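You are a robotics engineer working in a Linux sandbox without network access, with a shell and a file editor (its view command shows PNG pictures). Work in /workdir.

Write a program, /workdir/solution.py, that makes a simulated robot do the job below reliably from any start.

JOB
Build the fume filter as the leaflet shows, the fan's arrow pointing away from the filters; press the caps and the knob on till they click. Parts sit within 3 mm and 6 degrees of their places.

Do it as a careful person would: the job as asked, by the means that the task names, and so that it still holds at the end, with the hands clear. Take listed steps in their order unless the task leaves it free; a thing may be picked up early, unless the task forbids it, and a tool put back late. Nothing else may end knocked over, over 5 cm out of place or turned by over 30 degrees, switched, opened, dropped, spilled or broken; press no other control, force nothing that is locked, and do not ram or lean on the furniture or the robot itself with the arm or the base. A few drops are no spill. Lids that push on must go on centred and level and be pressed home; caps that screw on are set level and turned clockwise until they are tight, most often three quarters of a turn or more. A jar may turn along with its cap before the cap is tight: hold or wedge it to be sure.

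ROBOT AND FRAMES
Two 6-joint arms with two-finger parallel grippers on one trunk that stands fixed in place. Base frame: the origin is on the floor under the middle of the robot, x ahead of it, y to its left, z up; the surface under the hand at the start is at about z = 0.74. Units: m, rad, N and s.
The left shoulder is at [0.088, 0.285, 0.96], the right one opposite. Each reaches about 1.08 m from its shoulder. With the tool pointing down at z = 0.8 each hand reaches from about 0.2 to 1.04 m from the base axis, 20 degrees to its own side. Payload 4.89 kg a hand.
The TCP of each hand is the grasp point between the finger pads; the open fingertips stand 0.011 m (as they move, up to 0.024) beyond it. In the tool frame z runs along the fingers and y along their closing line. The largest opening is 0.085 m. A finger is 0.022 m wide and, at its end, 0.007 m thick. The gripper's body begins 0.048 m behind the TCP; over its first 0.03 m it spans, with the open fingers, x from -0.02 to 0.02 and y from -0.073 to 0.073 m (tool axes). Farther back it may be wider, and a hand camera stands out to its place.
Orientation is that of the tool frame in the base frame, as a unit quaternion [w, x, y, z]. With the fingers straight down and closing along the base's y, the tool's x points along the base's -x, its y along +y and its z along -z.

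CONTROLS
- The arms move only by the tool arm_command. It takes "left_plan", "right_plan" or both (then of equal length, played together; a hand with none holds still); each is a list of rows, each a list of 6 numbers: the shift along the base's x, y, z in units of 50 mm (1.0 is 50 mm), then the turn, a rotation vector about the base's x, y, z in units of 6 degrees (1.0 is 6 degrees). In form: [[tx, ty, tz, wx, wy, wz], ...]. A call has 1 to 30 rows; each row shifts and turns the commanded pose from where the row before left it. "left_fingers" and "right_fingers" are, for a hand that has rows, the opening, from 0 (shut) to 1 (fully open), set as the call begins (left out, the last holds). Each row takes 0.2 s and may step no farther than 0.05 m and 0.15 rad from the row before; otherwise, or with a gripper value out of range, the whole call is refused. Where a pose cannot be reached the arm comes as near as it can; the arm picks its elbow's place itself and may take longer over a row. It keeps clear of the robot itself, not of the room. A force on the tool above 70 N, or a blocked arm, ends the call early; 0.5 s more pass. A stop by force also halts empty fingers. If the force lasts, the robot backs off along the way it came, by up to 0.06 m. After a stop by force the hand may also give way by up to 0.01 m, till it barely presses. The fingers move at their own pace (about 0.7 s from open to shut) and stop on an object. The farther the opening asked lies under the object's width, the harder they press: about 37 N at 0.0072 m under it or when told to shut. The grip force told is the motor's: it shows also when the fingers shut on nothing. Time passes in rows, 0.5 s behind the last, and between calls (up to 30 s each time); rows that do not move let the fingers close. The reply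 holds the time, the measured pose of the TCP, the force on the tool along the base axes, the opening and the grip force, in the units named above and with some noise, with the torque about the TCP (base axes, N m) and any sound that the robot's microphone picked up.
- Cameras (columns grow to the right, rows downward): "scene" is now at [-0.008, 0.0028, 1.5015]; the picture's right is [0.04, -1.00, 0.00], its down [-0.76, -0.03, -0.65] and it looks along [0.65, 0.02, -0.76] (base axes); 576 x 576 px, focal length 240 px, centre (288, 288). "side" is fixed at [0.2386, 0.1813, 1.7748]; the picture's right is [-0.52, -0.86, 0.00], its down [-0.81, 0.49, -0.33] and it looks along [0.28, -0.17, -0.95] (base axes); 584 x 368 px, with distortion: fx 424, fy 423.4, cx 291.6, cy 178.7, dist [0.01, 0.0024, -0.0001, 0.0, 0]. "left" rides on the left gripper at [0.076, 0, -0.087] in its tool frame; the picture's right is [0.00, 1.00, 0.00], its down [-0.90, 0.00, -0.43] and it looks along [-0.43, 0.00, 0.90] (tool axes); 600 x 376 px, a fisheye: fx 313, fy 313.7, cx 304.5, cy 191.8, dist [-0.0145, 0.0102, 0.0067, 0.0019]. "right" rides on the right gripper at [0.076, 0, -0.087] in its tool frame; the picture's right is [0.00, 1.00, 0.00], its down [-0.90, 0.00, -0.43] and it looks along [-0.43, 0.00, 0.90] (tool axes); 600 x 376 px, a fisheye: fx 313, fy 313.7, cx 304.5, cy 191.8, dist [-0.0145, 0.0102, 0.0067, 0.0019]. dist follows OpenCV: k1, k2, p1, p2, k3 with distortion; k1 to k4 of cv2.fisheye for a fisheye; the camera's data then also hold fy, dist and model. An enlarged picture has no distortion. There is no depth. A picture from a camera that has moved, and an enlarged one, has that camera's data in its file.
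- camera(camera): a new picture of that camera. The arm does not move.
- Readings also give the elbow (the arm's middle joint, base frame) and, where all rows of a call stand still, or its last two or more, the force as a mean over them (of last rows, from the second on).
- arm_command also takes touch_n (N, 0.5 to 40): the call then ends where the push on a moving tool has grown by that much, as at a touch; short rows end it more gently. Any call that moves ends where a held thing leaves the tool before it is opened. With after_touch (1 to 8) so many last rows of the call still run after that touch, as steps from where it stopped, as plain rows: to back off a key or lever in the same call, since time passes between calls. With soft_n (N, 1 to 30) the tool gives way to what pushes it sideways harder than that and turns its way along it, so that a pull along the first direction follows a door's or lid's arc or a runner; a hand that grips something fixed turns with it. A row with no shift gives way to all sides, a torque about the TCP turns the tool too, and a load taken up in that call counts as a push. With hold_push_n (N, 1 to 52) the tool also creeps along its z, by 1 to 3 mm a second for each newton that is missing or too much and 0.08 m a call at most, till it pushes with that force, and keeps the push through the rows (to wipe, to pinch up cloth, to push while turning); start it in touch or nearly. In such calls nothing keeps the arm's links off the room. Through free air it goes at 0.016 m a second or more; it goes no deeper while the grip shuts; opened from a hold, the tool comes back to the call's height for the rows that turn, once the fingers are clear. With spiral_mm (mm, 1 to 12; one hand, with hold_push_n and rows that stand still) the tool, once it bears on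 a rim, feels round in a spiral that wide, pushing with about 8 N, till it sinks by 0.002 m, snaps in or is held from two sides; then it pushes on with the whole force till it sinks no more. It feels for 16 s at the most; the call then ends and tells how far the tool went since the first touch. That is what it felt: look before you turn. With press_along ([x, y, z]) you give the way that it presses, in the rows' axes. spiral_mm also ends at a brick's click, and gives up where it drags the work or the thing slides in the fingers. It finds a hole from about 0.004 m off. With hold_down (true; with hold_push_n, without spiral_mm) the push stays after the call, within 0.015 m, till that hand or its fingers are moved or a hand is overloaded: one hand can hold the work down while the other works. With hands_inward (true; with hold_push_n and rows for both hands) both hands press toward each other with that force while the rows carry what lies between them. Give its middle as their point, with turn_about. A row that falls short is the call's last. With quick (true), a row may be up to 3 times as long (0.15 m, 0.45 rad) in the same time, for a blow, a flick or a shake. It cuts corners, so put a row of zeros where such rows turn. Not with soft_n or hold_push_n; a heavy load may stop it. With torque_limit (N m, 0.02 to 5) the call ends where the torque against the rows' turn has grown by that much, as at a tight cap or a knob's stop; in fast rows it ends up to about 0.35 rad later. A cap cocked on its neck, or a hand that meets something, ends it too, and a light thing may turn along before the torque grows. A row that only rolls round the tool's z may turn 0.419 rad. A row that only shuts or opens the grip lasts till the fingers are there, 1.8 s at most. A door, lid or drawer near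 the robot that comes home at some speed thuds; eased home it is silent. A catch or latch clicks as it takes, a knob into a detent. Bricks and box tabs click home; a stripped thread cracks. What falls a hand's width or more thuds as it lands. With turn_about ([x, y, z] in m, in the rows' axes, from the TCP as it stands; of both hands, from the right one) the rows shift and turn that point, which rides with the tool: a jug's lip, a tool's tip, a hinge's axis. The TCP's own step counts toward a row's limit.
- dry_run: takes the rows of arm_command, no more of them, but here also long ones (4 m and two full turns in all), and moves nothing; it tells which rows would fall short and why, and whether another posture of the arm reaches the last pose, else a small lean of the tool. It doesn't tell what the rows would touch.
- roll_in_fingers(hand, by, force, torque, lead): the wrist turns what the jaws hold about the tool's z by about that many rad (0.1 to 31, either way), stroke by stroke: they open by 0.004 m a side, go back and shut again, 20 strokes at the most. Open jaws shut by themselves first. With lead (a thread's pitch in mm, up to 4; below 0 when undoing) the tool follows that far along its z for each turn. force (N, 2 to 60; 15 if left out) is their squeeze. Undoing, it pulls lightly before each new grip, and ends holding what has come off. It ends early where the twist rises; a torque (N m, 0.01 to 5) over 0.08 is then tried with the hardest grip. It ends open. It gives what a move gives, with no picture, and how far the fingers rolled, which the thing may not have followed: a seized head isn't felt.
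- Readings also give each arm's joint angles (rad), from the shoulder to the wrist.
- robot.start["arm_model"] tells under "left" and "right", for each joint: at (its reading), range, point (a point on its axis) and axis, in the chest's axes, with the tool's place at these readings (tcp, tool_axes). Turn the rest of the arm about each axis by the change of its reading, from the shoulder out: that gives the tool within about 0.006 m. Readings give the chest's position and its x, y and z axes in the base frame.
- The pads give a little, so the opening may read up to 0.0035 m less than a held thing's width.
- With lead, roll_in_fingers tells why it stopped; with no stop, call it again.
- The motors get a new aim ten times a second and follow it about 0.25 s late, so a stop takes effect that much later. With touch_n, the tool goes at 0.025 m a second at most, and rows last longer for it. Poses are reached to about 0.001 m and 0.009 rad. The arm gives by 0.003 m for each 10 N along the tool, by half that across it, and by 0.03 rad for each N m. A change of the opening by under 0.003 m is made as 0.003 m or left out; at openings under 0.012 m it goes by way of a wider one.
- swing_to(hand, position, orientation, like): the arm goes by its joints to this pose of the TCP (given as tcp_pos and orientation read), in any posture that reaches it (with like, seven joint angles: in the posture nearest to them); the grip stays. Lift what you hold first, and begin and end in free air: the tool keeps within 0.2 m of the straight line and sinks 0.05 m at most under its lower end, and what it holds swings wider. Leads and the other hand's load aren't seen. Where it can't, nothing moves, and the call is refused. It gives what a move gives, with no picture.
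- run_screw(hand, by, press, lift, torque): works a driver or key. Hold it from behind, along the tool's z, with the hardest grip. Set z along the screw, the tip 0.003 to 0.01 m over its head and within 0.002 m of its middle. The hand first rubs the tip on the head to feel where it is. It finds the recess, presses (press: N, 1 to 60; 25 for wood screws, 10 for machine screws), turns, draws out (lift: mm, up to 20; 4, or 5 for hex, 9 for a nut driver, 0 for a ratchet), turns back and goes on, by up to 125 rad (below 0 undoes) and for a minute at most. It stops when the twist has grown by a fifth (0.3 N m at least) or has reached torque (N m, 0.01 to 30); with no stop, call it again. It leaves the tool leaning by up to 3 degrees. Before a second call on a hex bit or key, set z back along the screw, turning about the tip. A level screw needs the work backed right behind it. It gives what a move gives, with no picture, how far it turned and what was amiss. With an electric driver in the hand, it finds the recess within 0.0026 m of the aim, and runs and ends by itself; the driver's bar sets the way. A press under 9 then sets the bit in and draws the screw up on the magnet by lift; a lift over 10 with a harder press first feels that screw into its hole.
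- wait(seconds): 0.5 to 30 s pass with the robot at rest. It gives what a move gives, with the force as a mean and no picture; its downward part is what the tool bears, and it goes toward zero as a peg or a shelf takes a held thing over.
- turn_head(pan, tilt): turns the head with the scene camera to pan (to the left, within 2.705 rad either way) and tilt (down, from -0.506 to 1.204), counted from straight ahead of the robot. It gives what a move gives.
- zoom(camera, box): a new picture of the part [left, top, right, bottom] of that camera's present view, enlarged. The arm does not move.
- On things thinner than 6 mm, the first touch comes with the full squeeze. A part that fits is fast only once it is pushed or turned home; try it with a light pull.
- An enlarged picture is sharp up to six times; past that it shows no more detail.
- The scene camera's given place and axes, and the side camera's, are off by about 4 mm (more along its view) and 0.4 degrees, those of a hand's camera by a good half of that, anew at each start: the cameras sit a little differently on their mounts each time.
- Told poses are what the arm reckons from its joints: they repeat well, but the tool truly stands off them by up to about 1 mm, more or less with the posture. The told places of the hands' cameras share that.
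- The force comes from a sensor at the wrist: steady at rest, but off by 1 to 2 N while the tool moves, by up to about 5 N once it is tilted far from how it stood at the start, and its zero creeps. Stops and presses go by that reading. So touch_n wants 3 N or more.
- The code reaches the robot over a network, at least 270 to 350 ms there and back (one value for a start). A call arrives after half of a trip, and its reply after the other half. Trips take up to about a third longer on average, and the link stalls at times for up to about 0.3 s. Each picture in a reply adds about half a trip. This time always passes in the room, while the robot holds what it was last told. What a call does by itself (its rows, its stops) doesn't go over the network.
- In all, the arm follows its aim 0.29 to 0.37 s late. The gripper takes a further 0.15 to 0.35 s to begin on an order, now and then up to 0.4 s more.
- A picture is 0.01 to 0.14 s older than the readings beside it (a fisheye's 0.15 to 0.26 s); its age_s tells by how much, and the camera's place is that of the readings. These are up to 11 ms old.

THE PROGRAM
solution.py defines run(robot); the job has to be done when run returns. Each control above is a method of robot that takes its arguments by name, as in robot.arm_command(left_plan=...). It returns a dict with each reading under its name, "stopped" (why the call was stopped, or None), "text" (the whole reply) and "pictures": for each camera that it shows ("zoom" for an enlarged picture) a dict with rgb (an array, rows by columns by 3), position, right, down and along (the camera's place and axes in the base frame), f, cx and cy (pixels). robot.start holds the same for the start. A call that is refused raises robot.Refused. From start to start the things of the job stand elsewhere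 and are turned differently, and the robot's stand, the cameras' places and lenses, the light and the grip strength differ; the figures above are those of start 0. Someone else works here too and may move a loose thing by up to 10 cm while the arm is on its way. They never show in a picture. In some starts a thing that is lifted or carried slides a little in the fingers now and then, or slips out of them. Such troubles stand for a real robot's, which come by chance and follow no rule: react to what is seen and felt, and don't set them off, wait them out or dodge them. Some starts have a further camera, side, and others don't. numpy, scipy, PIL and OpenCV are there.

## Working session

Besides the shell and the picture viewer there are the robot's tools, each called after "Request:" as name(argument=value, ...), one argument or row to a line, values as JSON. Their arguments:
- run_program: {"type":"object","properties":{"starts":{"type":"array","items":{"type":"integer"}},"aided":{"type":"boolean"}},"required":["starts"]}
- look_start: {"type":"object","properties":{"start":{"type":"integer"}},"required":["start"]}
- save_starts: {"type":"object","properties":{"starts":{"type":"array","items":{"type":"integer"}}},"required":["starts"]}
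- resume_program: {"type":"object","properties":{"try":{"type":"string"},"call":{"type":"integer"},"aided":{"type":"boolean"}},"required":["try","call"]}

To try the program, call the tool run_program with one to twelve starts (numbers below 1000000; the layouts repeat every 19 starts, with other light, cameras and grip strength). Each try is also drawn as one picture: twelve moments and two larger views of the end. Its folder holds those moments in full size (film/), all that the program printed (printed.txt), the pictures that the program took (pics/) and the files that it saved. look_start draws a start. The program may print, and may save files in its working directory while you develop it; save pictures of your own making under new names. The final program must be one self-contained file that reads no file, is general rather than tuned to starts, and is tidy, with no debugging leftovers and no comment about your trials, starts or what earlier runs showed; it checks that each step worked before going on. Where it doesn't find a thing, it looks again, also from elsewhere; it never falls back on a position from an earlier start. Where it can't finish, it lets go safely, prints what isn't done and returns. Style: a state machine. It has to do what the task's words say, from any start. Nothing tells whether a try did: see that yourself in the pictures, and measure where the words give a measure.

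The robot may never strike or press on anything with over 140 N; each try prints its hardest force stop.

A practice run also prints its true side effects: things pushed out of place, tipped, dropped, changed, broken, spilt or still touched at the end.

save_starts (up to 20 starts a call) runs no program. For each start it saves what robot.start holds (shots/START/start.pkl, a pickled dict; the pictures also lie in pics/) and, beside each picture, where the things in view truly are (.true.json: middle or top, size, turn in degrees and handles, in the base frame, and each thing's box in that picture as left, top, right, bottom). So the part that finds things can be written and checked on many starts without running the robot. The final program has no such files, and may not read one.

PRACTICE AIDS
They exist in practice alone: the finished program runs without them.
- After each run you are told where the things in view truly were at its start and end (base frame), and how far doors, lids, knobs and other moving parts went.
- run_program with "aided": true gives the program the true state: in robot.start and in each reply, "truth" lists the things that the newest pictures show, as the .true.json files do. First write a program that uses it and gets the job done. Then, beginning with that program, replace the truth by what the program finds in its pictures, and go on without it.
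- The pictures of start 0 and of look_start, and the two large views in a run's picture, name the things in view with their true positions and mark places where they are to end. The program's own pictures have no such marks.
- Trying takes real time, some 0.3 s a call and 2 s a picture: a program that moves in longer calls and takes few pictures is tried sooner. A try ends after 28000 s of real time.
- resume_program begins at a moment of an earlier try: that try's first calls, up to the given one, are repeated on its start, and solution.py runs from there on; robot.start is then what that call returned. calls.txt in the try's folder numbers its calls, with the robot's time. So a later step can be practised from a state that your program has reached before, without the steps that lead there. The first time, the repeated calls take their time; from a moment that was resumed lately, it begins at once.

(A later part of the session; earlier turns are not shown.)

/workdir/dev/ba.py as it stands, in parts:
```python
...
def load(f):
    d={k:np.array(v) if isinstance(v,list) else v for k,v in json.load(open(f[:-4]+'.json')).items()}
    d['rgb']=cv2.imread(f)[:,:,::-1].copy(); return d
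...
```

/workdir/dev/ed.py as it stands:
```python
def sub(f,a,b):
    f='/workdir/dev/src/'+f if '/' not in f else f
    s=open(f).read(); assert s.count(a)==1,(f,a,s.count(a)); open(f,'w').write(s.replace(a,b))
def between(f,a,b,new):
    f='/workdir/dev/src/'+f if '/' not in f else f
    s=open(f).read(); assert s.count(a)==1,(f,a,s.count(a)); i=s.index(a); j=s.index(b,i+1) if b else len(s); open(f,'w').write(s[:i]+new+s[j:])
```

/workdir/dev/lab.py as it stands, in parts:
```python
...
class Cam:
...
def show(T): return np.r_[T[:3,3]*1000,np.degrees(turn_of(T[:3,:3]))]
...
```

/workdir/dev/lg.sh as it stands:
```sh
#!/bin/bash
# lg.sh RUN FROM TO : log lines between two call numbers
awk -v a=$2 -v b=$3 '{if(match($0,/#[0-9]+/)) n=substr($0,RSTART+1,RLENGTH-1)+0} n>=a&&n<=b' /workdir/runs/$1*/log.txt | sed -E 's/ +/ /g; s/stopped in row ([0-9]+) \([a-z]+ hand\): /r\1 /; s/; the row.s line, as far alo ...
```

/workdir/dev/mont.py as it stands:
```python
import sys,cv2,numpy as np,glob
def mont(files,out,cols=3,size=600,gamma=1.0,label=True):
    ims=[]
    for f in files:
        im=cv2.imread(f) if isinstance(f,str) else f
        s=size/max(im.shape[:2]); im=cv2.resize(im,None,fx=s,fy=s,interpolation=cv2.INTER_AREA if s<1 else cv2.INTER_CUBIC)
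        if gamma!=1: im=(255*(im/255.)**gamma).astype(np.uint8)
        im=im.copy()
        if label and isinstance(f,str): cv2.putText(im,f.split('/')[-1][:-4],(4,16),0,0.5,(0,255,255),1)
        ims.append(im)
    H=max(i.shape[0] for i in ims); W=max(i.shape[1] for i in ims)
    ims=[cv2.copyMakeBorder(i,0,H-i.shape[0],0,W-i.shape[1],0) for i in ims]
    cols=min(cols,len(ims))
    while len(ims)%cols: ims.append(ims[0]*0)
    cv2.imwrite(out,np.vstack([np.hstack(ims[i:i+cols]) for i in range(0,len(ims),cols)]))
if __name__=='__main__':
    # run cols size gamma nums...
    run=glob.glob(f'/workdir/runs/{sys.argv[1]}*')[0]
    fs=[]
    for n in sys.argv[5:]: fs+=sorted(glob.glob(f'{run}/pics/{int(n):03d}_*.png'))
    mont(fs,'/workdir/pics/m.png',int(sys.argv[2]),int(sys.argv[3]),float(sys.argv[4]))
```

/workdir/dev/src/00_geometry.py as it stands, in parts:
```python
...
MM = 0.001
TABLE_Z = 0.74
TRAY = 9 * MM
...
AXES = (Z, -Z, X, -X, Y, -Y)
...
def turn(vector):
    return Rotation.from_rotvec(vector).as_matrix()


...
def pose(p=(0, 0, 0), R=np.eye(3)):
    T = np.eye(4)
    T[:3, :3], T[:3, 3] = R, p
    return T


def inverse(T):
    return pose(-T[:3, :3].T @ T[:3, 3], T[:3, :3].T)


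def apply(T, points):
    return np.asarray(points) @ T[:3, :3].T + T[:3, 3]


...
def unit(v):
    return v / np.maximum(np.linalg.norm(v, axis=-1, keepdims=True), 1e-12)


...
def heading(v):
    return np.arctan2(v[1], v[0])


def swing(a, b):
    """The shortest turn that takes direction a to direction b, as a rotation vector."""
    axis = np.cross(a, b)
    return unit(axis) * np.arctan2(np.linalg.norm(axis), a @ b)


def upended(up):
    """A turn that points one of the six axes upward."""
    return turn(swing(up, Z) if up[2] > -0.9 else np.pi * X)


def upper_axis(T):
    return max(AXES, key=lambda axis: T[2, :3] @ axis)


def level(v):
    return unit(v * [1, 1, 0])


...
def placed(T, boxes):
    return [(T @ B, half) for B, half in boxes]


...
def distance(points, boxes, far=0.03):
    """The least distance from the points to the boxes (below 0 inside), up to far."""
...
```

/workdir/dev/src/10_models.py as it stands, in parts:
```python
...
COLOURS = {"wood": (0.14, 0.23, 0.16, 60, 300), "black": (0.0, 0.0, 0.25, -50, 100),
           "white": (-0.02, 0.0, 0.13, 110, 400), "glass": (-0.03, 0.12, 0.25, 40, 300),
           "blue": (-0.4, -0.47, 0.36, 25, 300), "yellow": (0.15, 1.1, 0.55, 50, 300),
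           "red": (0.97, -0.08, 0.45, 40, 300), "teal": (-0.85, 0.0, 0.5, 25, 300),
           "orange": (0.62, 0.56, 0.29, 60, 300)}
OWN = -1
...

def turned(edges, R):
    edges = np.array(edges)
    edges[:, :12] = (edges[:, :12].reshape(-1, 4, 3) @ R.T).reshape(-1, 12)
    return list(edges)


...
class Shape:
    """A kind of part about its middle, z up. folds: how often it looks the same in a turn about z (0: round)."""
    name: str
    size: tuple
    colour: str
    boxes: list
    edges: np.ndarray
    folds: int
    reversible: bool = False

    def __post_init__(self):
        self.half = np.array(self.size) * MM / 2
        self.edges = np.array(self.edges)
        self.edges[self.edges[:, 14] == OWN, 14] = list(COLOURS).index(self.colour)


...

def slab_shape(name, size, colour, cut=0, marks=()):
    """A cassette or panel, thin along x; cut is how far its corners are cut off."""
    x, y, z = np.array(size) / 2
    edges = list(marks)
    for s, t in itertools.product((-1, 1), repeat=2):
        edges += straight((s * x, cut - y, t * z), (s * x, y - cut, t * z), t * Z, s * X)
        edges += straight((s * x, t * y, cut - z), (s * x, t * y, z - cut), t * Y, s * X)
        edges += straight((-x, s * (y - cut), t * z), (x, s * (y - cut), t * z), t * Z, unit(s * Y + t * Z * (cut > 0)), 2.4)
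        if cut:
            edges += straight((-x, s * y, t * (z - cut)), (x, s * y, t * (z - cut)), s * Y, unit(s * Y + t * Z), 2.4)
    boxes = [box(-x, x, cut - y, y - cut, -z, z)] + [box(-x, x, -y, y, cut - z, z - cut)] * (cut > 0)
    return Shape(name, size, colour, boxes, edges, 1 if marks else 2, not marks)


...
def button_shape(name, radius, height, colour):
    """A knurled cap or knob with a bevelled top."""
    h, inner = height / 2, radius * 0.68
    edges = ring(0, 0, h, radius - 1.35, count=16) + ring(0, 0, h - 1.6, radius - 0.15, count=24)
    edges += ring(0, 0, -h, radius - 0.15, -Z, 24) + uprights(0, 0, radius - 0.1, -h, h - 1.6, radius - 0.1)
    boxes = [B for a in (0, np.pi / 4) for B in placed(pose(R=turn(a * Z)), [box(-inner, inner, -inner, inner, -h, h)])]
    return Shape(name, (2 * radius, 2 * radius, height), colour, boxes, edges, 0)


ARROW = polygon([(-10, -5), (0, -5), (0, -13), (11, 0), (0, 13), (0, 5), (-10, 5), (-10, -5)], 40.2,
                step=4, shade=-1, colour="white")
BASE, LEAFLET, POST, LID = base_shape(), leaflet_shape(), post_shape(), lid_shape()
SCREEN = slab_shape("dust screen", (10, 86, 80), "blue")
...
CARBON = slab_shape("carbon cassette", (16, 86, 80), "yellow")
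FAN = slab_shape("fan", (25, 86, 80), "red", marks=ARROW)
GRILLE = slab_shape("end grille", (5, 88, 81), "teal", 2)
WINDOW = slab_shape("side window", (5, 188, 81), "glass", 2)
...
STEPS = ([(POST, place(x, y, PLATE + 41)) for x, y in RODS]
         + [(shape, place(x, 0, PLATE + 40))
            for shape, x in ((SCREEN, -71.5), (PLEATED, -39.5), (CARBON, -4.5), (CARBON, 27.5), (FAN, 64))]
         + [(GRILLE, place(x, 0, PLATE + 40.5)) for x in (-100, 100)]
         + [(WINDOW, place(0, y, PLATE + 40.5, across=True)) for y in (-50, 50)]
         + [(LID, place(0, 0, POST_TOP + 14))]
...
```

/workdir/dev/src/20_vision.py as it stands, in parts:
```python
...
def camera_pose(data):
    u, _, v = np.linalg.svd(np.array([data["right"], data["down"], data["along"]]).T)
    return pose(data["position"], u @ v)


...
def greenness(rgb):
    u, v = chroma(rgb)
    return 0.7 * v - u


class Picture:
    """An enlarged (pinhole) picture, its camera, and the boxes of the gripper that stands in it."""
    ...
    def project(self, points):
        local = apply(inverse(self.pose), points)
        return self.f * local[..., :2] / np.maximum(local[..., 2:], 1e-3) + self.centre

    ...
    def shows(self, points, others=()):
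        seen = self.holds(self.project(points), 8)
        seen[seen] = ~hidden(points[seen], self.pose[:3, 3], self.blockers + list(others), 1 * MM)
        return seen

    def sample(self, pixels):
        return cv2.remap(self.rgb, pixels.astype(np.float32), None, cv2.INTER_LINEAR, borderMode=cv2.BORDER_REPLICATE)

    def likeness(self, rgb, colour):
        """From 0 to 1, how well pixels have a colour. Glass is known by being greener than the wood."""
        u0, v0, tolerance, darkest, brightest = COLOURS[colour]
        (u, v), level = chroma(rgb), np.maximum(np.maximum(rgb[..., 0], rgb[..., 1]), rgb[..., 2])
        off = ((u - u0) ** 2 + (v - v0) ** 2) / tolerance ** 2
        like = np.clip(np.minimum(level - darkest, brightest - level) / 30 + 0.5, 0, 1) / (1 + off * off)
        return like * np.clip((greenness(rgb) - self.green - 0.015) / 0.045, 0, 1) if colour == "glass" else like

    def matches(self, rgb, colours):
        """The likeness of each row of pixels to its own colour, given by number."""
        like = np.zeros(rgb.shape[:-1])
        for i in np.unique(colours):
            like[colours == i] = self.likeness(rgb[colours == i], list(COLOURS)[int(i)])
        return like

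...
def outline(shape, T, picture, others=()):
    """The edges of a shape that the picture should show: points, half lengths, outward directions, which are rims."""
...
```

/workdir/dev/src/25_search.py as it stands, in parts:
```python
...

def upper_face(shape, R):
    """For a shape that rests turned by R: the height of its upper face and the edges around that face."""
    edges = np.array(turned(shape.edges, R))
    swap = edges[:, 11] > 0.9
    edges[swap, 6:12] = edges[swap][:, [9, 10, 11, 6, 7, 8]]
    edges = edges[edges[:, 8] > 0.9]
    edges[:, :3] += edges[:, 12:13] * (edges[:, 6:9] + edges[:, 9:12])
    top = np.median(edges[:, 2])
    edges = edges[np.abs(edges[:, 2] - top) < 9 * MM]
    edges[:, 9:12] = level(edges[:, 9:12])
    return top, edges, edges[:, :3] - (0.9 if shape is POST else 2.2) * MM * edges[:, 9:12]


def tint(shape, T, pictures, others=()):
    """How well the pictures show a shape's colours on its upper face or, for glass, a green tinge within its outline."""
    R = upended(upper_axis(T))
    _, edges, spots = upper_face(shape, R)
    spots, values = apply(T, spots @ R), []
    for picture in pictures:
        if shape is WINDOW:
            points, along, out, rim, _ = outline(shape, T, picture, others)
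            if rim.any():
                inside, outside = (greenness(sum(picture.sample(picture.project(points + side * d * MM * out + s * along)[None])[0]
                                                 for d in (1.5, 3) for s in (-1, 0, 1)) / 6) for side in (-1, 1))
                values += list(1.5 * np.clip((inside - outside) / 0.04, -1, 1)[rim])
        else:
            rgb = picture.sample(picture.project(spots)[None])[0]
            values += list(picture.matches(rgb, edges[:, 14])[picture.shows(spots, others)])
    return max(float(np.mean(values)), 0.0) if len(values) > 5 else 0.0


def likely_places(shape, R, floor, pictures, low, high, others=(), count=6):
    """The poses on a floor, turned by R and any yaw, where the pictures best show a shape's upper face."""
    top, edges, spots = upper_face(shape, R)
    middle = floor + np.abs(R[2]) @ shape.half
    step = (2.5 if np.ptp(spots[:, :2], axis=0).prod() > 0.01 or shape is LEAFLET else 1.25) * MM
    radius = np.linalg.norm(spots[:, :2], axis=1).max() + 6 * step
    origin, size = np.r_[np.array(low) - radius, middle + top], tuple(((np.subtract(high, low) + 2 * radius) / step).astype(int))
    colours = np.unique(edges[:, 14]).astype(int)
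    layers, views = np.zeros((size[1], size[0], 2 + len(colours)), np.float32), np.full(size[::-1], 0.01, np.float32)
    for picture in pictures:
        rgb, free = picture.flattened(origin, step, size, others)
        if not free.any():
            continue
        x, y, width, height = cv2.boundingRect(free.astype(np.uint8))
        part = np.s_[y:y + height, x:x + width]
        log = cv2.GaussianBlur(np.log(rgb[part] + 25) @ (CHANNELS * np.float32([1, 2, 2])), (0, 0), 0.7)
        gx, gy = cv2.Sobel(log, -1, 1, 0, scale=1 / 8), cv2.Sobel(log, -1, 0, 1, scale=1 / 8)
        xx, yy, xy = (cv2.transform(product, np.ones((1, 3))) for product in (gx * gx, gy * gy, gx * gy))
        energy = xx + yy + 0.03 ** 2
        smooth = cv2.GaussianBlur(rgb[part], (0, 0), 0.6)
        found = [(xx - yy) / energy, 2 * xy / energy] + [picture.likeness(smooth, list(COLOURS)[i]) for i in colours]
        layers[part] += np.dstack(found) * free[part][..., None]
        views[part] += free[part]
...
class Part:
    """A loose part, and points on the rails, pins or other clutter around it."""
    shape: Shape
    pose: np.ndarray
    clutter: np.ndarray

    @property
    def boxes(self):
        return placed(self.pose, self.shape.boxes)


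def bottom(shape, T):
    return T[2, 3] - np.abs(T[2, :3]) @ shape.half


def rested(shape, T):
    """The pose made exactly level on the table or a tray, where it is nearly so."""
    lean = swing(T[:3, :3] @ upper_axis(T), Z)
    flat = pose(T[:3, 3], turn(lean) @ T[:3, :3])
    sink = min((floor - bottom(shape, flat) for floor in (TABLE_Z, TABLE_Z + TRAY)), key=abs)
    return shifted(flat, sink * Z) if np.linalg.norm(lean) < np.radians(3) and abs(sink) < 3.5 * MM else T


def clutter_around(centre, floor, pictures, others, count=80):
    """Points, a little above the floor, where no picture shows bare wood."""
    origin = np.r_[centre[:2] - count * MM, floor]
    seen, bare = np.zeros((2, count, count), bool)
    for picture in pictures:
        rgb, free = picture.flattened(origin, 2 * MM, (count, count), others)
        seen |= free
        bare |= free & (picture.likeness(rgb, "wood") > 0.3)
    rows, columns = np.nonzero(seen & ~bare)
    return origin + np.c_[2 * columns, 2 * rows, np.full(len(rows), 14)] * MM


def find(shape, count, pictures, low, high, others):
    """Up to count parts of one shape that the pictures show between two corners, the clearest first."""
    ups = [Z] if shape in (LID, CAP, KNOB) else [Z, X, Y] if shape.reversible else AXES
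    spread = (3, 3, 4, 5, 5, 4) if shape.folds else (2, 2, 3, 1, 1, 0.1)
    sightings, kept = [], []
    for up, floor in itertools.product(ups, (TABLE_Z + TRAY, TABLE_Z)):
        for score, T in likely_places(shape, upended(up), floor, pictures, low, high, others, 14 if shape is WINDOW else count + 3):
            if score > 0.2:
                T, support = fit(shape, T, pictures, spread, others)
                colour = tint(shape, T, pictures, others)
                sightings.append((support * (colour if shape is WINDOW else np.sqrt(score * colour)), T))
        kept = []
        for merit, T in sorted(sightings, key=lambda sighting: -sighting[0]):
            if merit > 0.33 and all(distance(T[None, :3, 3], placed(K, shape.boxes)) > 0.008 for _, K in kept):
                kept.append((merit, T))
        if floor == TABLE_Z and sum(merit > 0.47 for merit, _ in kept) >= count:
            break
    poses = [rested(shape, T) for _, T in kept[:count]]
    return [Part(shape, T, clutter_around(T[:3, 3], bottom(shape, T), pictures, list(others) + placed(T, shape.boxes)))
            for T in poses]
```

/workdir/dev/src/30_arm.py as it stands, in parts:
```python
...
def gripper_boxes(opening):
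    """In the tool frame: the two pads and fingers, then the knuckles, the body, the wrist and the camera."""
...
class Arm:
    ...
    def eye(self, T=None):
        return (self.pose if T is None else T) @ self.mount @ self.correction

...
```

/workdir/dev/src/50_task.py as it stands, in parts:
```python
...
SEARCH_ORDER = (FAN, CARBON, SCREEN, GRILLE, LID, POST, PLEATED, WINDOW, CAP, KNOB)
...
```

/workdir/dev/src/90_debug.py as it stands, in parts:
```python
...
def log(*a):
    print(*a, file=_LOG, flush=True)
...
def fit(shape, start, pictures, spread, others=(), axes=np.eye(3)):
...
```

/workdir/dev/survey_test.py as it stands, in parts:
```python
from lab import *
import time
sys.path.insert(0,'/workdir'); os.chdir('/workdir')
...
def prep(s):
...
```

View /workdir/pics/m.png

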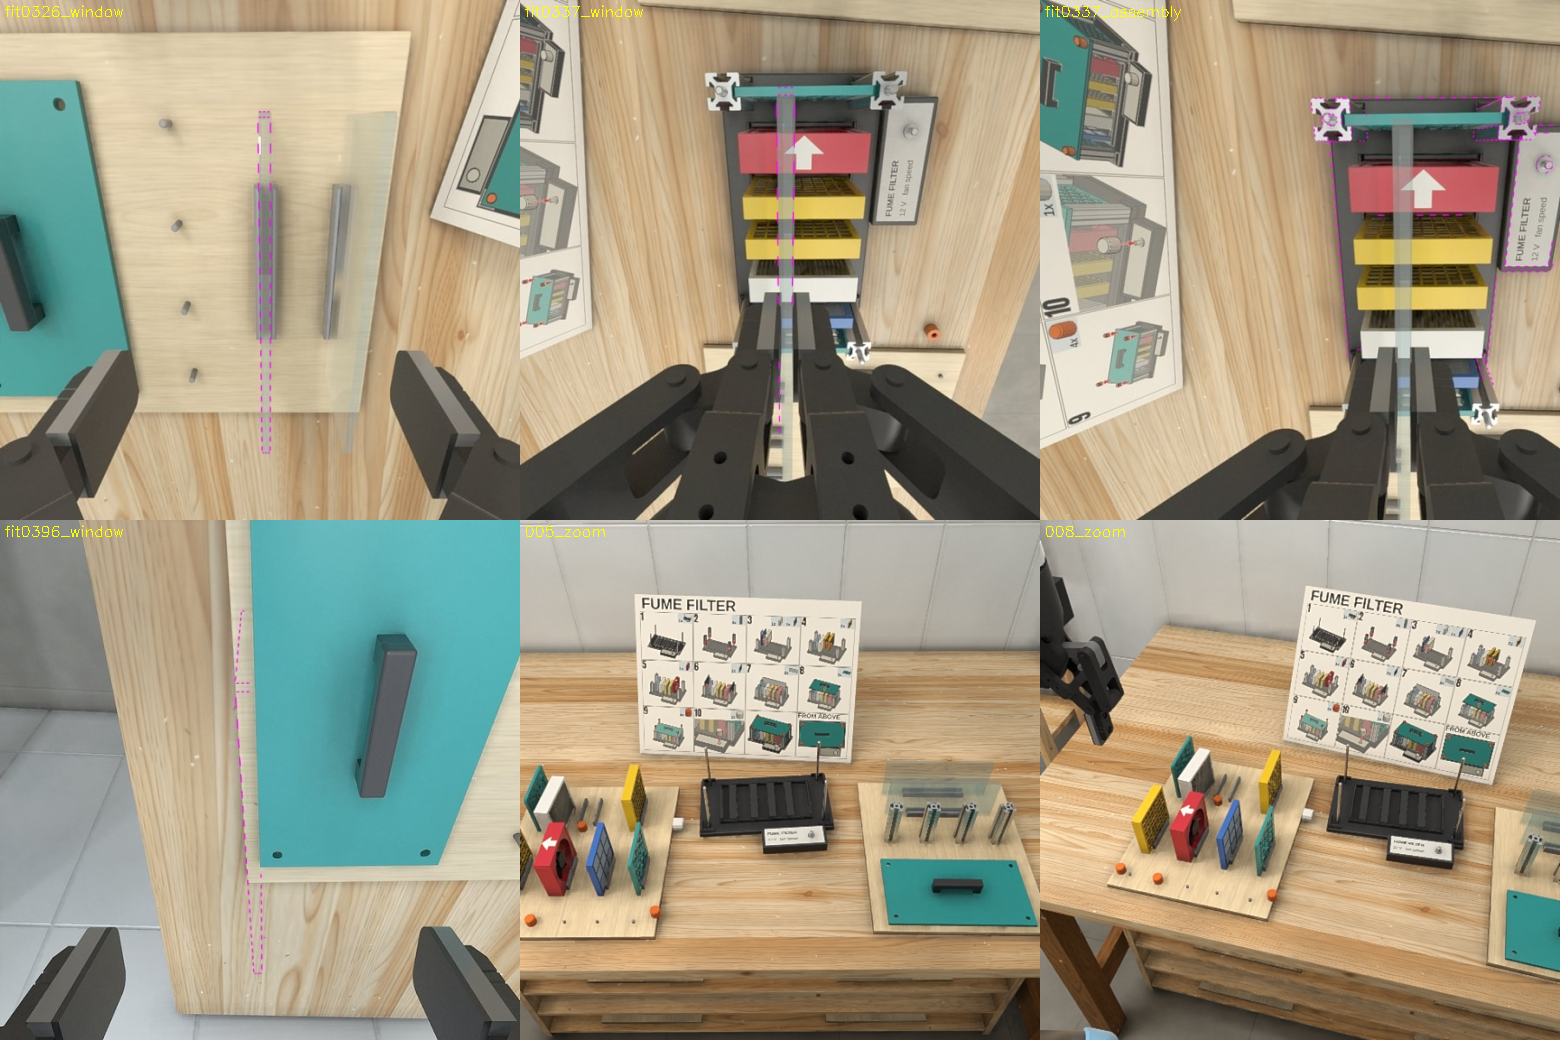

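```bash
cd /workdir && grep -n -m1 "hardest press" runs/012_start41/log.txt | cut -c1-60; dev/lg.sh 012_start41 137 152 330 | grep -v fit; grep -c "hardest press" runs/012_start*/log.txt; grep -h "^   survey" runs/012_start47/log.txt | head -1 | sed -E 's/ +/ /g' | tr '|' '\n' | grep -E "cap|knob" | tr '\n' '|'; dev/py - <<'E'
from lab import *
import json
f='/workdir/runs/012_start42/pics/005_zoom'
d=json.load(open(f+'.json')); print(d.keys()); d['rgb']=cv2.imread(f+'.png')[...,::-1]
p=Picture(d,Head,[])
for s,T in likely_places(BASE,np.eye(3),TABLE_Z,[p],(.4,-.4),(1.1,.4),count=3): print(s,show(T),fit(BASE,T,[p],(5,5,.1,.1,.1,3))[1])
print(p.rgb[330,240],p.rgb[320,300],p.rgb[345,260])
g=sorted(glob.glob('/workdir/runs/012_start47/pics/*zoom.png'))
mont([g[6],g[7],g[8]]+sorted(glob.glob('/workdir/runs/012_start41/film/*'))[4:7],'/workdir/pics/m.png',3,520)
E
```

```text
170:    #139 408s r 7r fingers=1.0 [ 710.  -356.7  905.7] F 
choose [3 post] #137 397s cpu 103 
approach [3 post] #137 397s cpu 106 right cost 7.1 final True tilt 45 at [ 800. -235. 759. 88. -25. -25.]
 #138 405s r 25r fingers=1.0 [ 712. -370.7 905.8] F [-0.4 3.2 -0.4] o 85.1 r22 the arm was blocked (forearm on something outside); the commanded pose is now the measured one the right forearm leant on something, up to 26 N stops so far: 1
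 #139 408s r 7r fingers=1.0 [ 710. -356.7 905.7] F [-0.2 2.2 -0.4] o 85.1 r5 the arm was blocked (forearm on something outside); the commanded pose is now the measured one the right forearm leant on something, up to 67 N hardest press of base, trunk or arm so far: 65 N stops so far: 2
 #141 413s r 11r fingers=0.36 [ 776.9 -272.5 807.9] F [-0.8 2. -0.2] o 30.7 hardest press of base, trunk or arm so far: 65 N stops so far: 2
 settled 0 [-0.1 0.5 0.01] [-0.12 0.14 0.01]
 #142 416s r 10r touch_n=5 [ 777.4 -272.5 774.9] F [-0.1 3.2 0.3] o 30.7 r10 TOUCH hardest press of base, trunk or arm so far: 65 N stops so far: 2
 #143 417s r 2r [ 777.5 -272.6 775.9] F [-0.4 2.5 0.2] o 30.7 hardest press of base, trunk or arm so far: 65 N stops so far: 2
grip [3 post] #143 417s cpu 106 
 #144 420s r 5r fingers=0.0 [ 777.6 -272.6 776. ] F [-0.1 3. 0.2] o 19.8 hardest press of base, trunk or arm so far: 65 N stops so far: 2
 #145 421s r 1r [ 777.6 -272.6 776. ] F [-0.3 2.7 0.3] o 19.8 hardest press of base, trunk or arm so far: 65 N stops so far: 2
 #146 423s r 6r [ 777.2 -272.6 816.6] F [-0.3 2. -0.8] o 19.8 hardest press of base, trunk or arm so far: 65 N stops so far: 2
carry [3 post] #146 423s cpu 106 
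 #147 429s r 26r [ 766.8 134.4 959. ] F [-0.7 2.1 -1.2] o 19.8 hardest press of base, trunk or arm so far: 65 N stops so far: 2
align [3 post] #149 429s cpu 106 
 #150 432s r 5r [ 767.6 134.4 948. ] F [-0.3 1.9 -1.2] o 19.8 hardest press of base, trunk or arm so far: 65 N stops so far: 2
runs/012_start0/log.txt:0
runs/012_start41/log.txt:201
runs/012_start42/log.txt:0
runs/012_start47/log.txt:0
 cap [625. 230. 756. 0. 0. -0.] | cap [505. 292. 756. -0. -0. -0.] | cap [499. 75. 747. -0. 0. 0.] | cap [482. 346. 756. 0. 0. -0.]|dict_keys(['position', 'right', 'down', 'along', 'f', 'cx', 'cy', 'age_s'])
0.39110959472475143 [727.48  24.98 740.     0.     0.   -86.27] 0.7420519890347147
0.20385372044597547 [709.98 124.98 740.     0.     0.    94.52] 0.2943130210503808
0.17677481338005066 [ 664.98  -25.02  740.     -0.     -0.   -172.92] 0.2711706749658713
[35. 34. 34.] [66. 65. 63.] [42. 38. 34.]
```

View /workdir/pics/m.png

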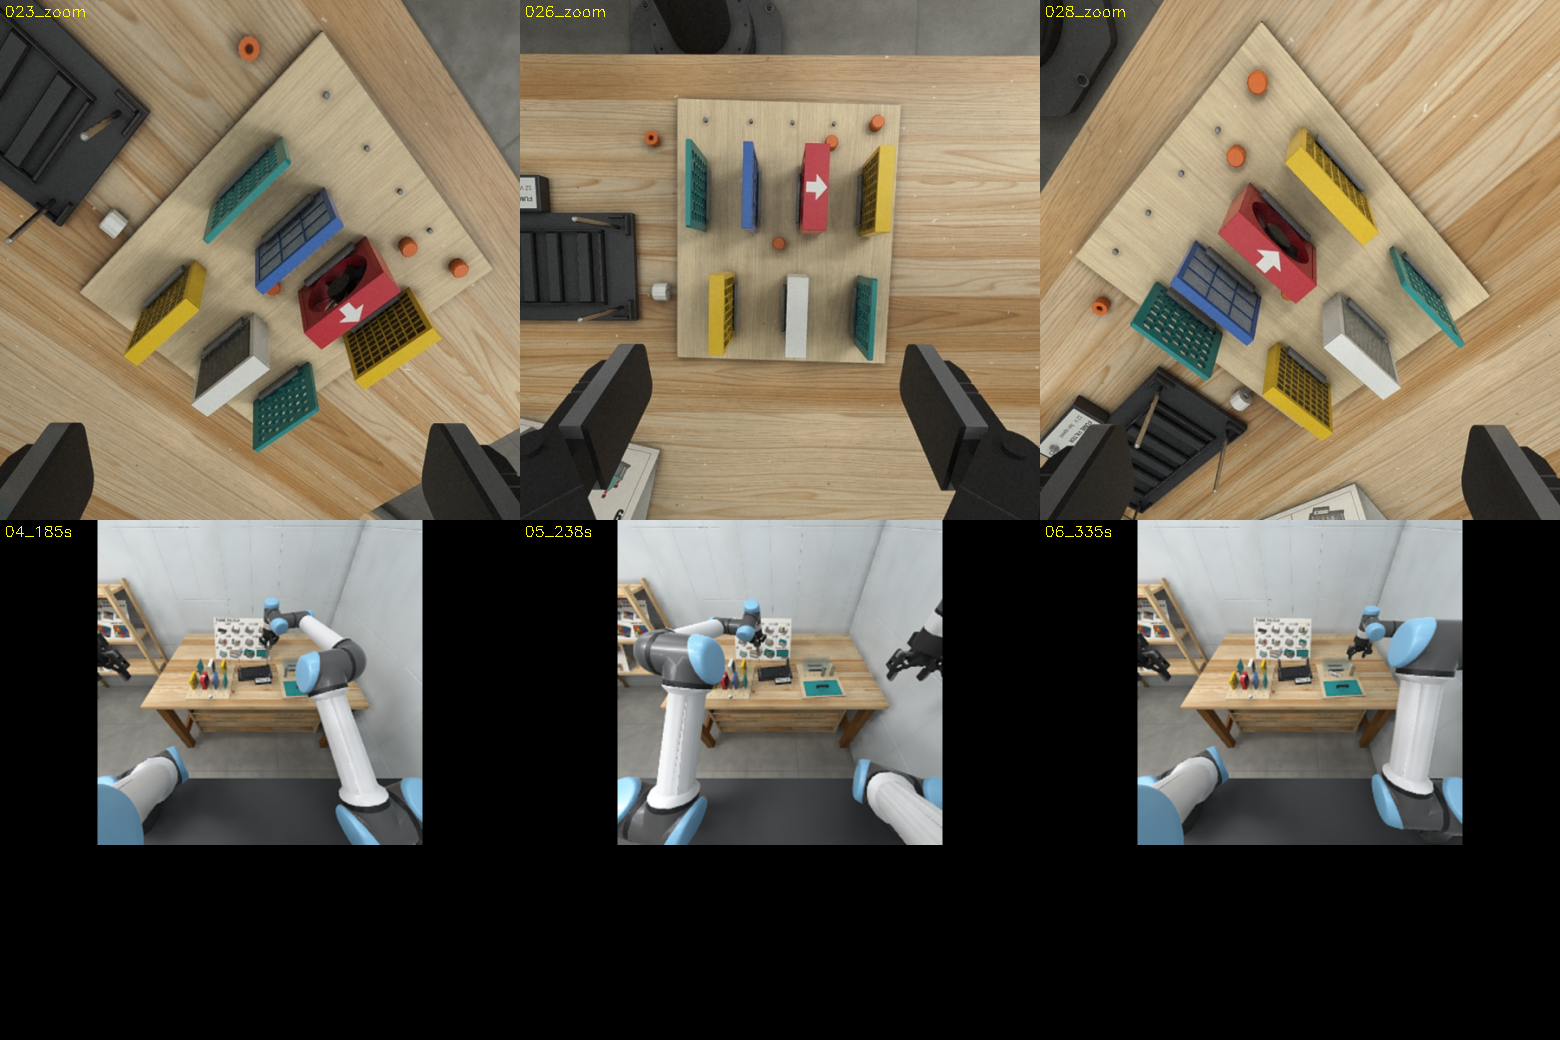

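```bash
cd /workdir
dev/py - <<'E'
from ed import *
f='10_models.py'
sub(f,'''"orange": (0.62, 0.56, 0.29, 60, 300)}''','''"orange": (0.62, 0.56, 0.29, 60, 300), "hole": (0.0, 0.0, 3.0, -50, 115)}''')
sub(f,'''def turned(edges, R):''','''def marks(points, face, colour):
    """Spots whose colour tells which way round a part lies."""
    return [np.r_[np.array(point) * MM, face, list(COLOURS).index(colour)] for point in points]


def turned(edges, R):''')
sub(f,'''    reversible: bool = False
''','''    reversible: bool = False
    marks: tuple = ()
''')
sub(f,'''        self.edges = np.array(self.edges)
''','''        self.edges, self.marks = np.array(self.edges), np.reshape(self.marks, (-1, 7))
''')
sub(f,'def slab_shape(name, size, colour, cut=0, marks=()):','def slab_shape(name, size, colour, cut=0, drawing=(), spots=()):')
sub(f,'edges = list(marks)','edges = list(drawing)')
sub(f,'1 if marks else 2, not marks)','1 if drawing else 2, not drawing, spots)')
sub(f,'''    """A knurled cap or knob with a bevelled top."""''','''    """A knurled cap or knob with a bevelled top and a bore from below."""''')
sub(f,'''    return Shape(name, (2 * radius, 2 * radius, height), colour, boxes, edges, 0)''','''    spots = marks([(0, 0, h)], Z, colour) + marks([(0, 0, -h)], -Z, "hole")
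    return Shape(name, (2 * radius, 2 * radius, height), colour, boxes, edges, 0, False, spots)''')
sub(f,'''BASE, LEAFLET, POST, LID =''','''ARROW_SPOTS = (marks([(-3, 0, 40), (2.3, 7, 40), (2.3, -7, 40)], Z, "white") + marks([(-2.3, 8, 40), (-2.3, -8, 40)], Z, "red")
               + marks([(0, 0, -40)], -Z, "red") + marks([(0, 43, 0)], Y, "red") + marks([(0, -43, 0)], -Y, "red"))
BASE, LEAFLET, POST, LID =''')
sub(f,'"red", marks=ARROW)','"red", drawing=ARROW, spots=ARROW_SPOTS)')
f='25_search.py'
between(f,'def tint(','def likely_places','''def tint(shape, T, pictures, others=()):
    """How well the pictures show a shape's colours: on its upper face or, for glass and round parts, within its outline."""
    values = []
    for picture in pictures:
        if shape is WINDOW or not shape.folds:
            points, along, out, rim, _ = outline(shape, T, picture, others)
            if not rim.any():
                continue
            inside, outside = (sum(picture.sample(picture.project(points + side * d * MM * out + s * along)[None])[0]
                                   for d in (1.5, 3) for s in (-1, 0, 1))[rim] / 6 for side in (-1, 1))
            if shape is WINDOW:
                values += list(1.5 * np.clip((greenness(inside) - greenness(outside)) / 0.04, -1, 1))
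            else:
                values += list(picture.likeness(inside, shape.colour) * (1 - picture.likeness(outside, shape.colour)))
        else:
            R = upended(upper_axis(T))
            _, edges, spots = upper_face(shape, R)
            spots = apply(T, spots @ R)
            rgb = picture.sample(picture.project(spots)[None])[0]
            values += list(picture.matches(rgb, edges[:, 14])[picture.shows(spots, others)])
    return max(float(np.mean(values)), 0.0) if len(values) > 5 else 0.0


def marked(shape, T, pictures, others=()):
    """How well the spots that tell a shape's way round have their colours; None where none is in view."""
    points, faces, values = apply(T, shape.marks[:, :3]), shape.marks[:, 3:6] @ T[:3, :3].T, []
    for picture in pictures if len(points) else ():
        seen = picture.shows(points, others) & ((unit(picture.pose[:3, 3] - points) * faces).sum(1) > 0.3)
        values += list(picture.matches(picture.sample(picture.project(points)[None])[0], shape.marks[:, 6])[seen])
    return float(np.mean(values)) if values else None


def sight(shape, start, pictures, spread, others):
    """Fits a shape near a pose; gives the pose and how convincing it is (SEEN and more for a part that is there)."""
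    T, support = fit(shape, start, pictures, spread, others)
    spots = marked(shape, T, pictures, others)
    return T, support * min(tint(shape, T, pictures, others) / 0.8, 1) * (1 if spots is None else min(0.2 + spots, 1))


''')
sub(f,'''def upper_face(''','''SEEN, SURE = 0.4, 0.55


def upper_face(''')
sub(f,'''    pose: np.ndarray
    clutter: np.ndarray
''','''    pose: np.ndarray
    merit: float
    clutter: np.ndarray
''')
sub(f,'''"""A loose part, and points on''','''"""A loose part, how convincingly it was seen, and points on''')
between(f,'def find(',None,'''def guesses(shape, up, floor, pictures, low, high, others, count):
    """Rough poses of a shape that rests with one of its axes up. A round part shows as a spot however it lies."""
    if shape.folds:
        return [T for score, T in likely_places(shape, upended(up), floor, pictures, low, high, others, count) if score > 0.22]
    return [pose(np.r_[T[:2, 3], floor + abs(up @ shape.half)], turn(yaw * Z) @ upended(up))
            for _, T in likely_places(shape, np.eye(3), floor, pictures, low, high, others, count)
            for yaw in (np.radians(np.arange(0, 360, 30)) if up[0] else [0])]


def find(shape, count, pictures, low, high, others, accept):
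    """Up to count parts of one shape that the pictures show between two corners and that accept lets pass."""
    ups = [Z] if shape is LID else [Z, -Z, X] if not shape.folds else [Z, X, Y] if shape.reversible else AXES
    sightings, kept = [], []
    for up in ups:
        spread = (3, 3, 4, 5, 5, 4) if shape.folds else (3, 3, 1.5, 1, 1, 12 if up[0] else 0.1)
        for floor in (TABLE_Z + TRAY, TABLE_Z):
            for start in guesses(shape, up, floor, pictures, low, high, others, 14 if shape is WINDOW else count + 3):
                if not any(merit > SURE and np.linalg.norm(start[:2, 3] - T[:2, 3]) < 0.012 for T, merit in kept):
                    sightings.append(sight(shape, start, pictures, spread, others))
        kept = []
        for T, merit in sorted(sightings, key=lambda sighting: -sighting[1]):
            if merit > SEEN and accept(T) and all(distance(T[None, :3, 3], placed(K, shape.boxes)) > 0.008 for K, _ in kept):
                kept.append((T, merit))
        if sum(merit > SURE for _, merit in kept) >= count:
            break
    return [Part(shape, rested(shape, T), merit, clutter_around(shape, T, pictures, others)) for T, merit in kept[:count]]


''')
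sub(f,'''def clutter_around(centre, floor, pictures, others, count=80):
    """Points, a little above the floor, where no picture shows bare wood."""
    origin = np.r_[centre[:2] - count * MM, floor]
''','''def clutter_around(shape, T, pictures, others, count=80):
    """Points around a part, a little above its floor, where no picture shows bare wood."""
    origin, others = np.r_[T[:2, 3] - count * MM, bottom(shape, T)], list(others) + placed(T, shape.boxes)
''')
sub(f,'''def bottom(shape, T):
    return T[2, 3] - np.abs(T[2, :3]) @ shape.half
''','''def bottom(shape, T):
    up = np.abs(T[2, :3])
    return T[2, 3] - (up if shape.folds else np.array([np.hypot(up[0], up[1]), 0, up[2]])) @ shape.half
''')
sub(f,'''    lean = swing(T[:3, :3] @ upper_axis(T), Z)
''','''    up = upper_axis(T) if shape.folds or abs(T[2, 2]) > 0.7 else level(T[2, :3])
    T = T @ pose(R=turn(heading(up) * Z)) if not shape.folds and not up[2] else T
    lean = swing(T[:3, :3] @ upper_axis(T), Z)
''')
E
cat >> dev/lab.py <<'E'
def run_pics(run,nums=None):
    """Pictures of a run's zooms (hand cameras), with the corrections of its first snapshot"""
    d=glob.glob(f'/workdir/runs/{run}*')[0]; snap=pickle.load(open(sorted(glob.glob(d+'/snap*.pkl'))[0],'rb'))
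    zs=sorted(glob.glob(d+'/pics/*_zoom.json'),key=lambda f:int(os.path.basename(f).split('_')[0]))
    calls=[int(l.split()[0]) for l in open(d+'/calls.txt') if l.split()[-1]=='zoom']
    hand,o,state={}, {}, ('l',85)
    import re
    lines={int(m.group(1)):(m.group(2),float(m.group(3))) for m in (re.match(r'\s+#(\d+) \d+s ([lr]) .* o ([\d.]+)',l) for l in open(d+'/log.txt')) if m}
    out={}
    for n,f in zip(calls,zs):
        if nums is not None and n not in nums: continue
        data=json.load(open(f)); data['rgb']=cv2.imread(f[:-4]+'png')[...,::-1]
        if len(data['rgb'])!=600: continue
        h,op=lines[max(k for k in lines if k<n)]; a=snap['arms'][h=='r']; cam=Cam(); cam.correction=a[0]
        out[n]=Picture(data,cam,placed(camera_pose(data)@inverse(a[3]),gripper_boxes(op/1000)))
    return out,snap
E
cat > dev/find_test.py <<'E'
from survey_test import *
for s in sys.argv[1:]:
    t0=time.time()
    if '_' in s:
        P,snap=run_pics(s,range(0,42)); P=list(P.values()); P=P[5:8]+P[13:16]; B=snap['base']; others=placed(B,BASE.boxes)+snap['leaflet']
    else:
        d=prep(int(s)); B=d['B']; P=d['P']; others=placed(B,BASE.boxes)+placed(d['L'],LEAFLET.boxes)
    c=B[:2,3]; txt=[]
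    for shape in SEARCH_ORDER:
        n=sum(sh is shape for sh,_ in STEPS)
        parts=find(shape,n+(os.environ.get('X')=='1'),P,c+[-.27,-.6],c+[.3,.6],others,lambda T:True)
        up=lambda T:{0:'',1:'v',2:'x',3:'x',4:'y',5:'y'}[[a is upper_axis(T) for a in AXES].index(True)]
        txt.append(shape.name.split()[-1][:3]+' '+','.join(f'{p.merit:.2f}'[1:]+up(p.pose) for p in parts)+('!' if len(parts)!=n else ''))
        for p in parts[:n]:
            if shape is not WINDOW: others=others+p.boxes
    print(s,round(time.time()-t0),' | '.join(txt),flush=True)
E
export OMP_NUM_THREADS=1; (X=1 dev/py dev/find_test.py 19 21 22 24 012_start47 > /tmp/f1.txt 2>&1 &) ; dev/py dev/find_test.py 26 27 29 30 31 35 36 37 012_start41; cat /tmp/f1.txt
```

```text
26 44 fan .82 | cas .86,.75 | scr .83 | gri .76,.76 | lid .86 | pos .75,.75,.74,.71 | fil .65x | win .57,.56 | cap .65,.61,.60! | kno .48
27 39 fan .76 | cas .69,.63 | scr .76 | gri .72,.69 | lid .90 | pos .74,.74,.74,.67 | fil .64 | win .53,.52 | cap .66,.62,.59,.49 | kno !
29 39 fan .79 | cas .73,.70 | scr .81 | gri .75,.71 | lid .87 | pos .74,.72,.71,.69 | fil .73 | win .55,.54 | cap .64,.64,.63,.61 | kno .52
30 37 fan .79 | cas .76,.64 | scr .78 | gri .70,.70 | lid .89 | pos .72,.72,.71,.67 | fil .67 | win .59,.52 | cap .62,.59,.59,.57 | kno .52
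31 41 fan .81 | cas .77,.71 | scr .81 | gri .76,.70 | lid .83 | pos .68,.66,.65,.64 | fil .78 | win .48,.45 | cap .69,.50,.43! | kno !
35 33 fan .77 | cas .74,.66 | scr .78 | gri .79,.70 | lid .82 | pos .69,.69,.68,.67 | fil .73 | win .49,.44 | cap .68v,.62,.62,.61 | kno !
36 37 fan .77 | cas .70,.69 | scr .76 | gri .72,.66 | lid .88 | pos .74,.74,.73,.72 | fil .62x | win .55,.41x | cap .65,.60,.58,.56 | kno .52
37 40 fan .70 | cas .70,.62 | scr .74 | gri .74,.65 | lid .89 | pos .74,.73,.73,.69 | fil .65 | win .54,.53 | cap .55,.49,.44,.41 | kno .45
012_start41 33 fan .71 | cas .72,.67 | scr .65 | gri .72,.64 | lid .83 | pos .71,.70,.70,.66 | fil .65 | win .55,.50 | cap .62,.60,.59,.41 | kno .43
19 68 fan .73 | cas .76,.67 | scr .77 | gri .76,.72,.44x! | lid .87 | pos .76,.75,.74,.68,.46x! | fil .52x,.43y! | win .52,.51 | cap .63,.60,.57,.55 | kno .41
21 72 fan .79 | cas .76,.73 | scr .83 | gri .82,.73,.44x! | lid .87 | pos .77,.77,.74,.70 | fil .74 | win .59,.52 | cap .64,.62,.60,.59 | kno .40
22 69 fan .80 | cas .76,.75 | scr .83 | gri .75,.72,.43x! | lid .83 | pos .71,.70,.70,.68,.50y! | fil .70,.41! | win .57,.53 | cap .62,.61,.55,.46 | kno .44
24 59 fan .78 | cas .77,.69 | scr .79 | gri .75,.73,.46x! | lid .91 | pos .75,.75,.73,.73x,.72! | fil .73,.54x! | win .56,.55 | cap .61,.61,.56! | kno .50
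012_start47 57 fan .72 | cas .70,.65 | scr .76 | gri .81,.64 | lid .74 | pos .69,.67,.66,.62,.42y! | fil .63,.42y! | win .53,.52 | cap .62,.60,.56,.56v | kno .55x
```

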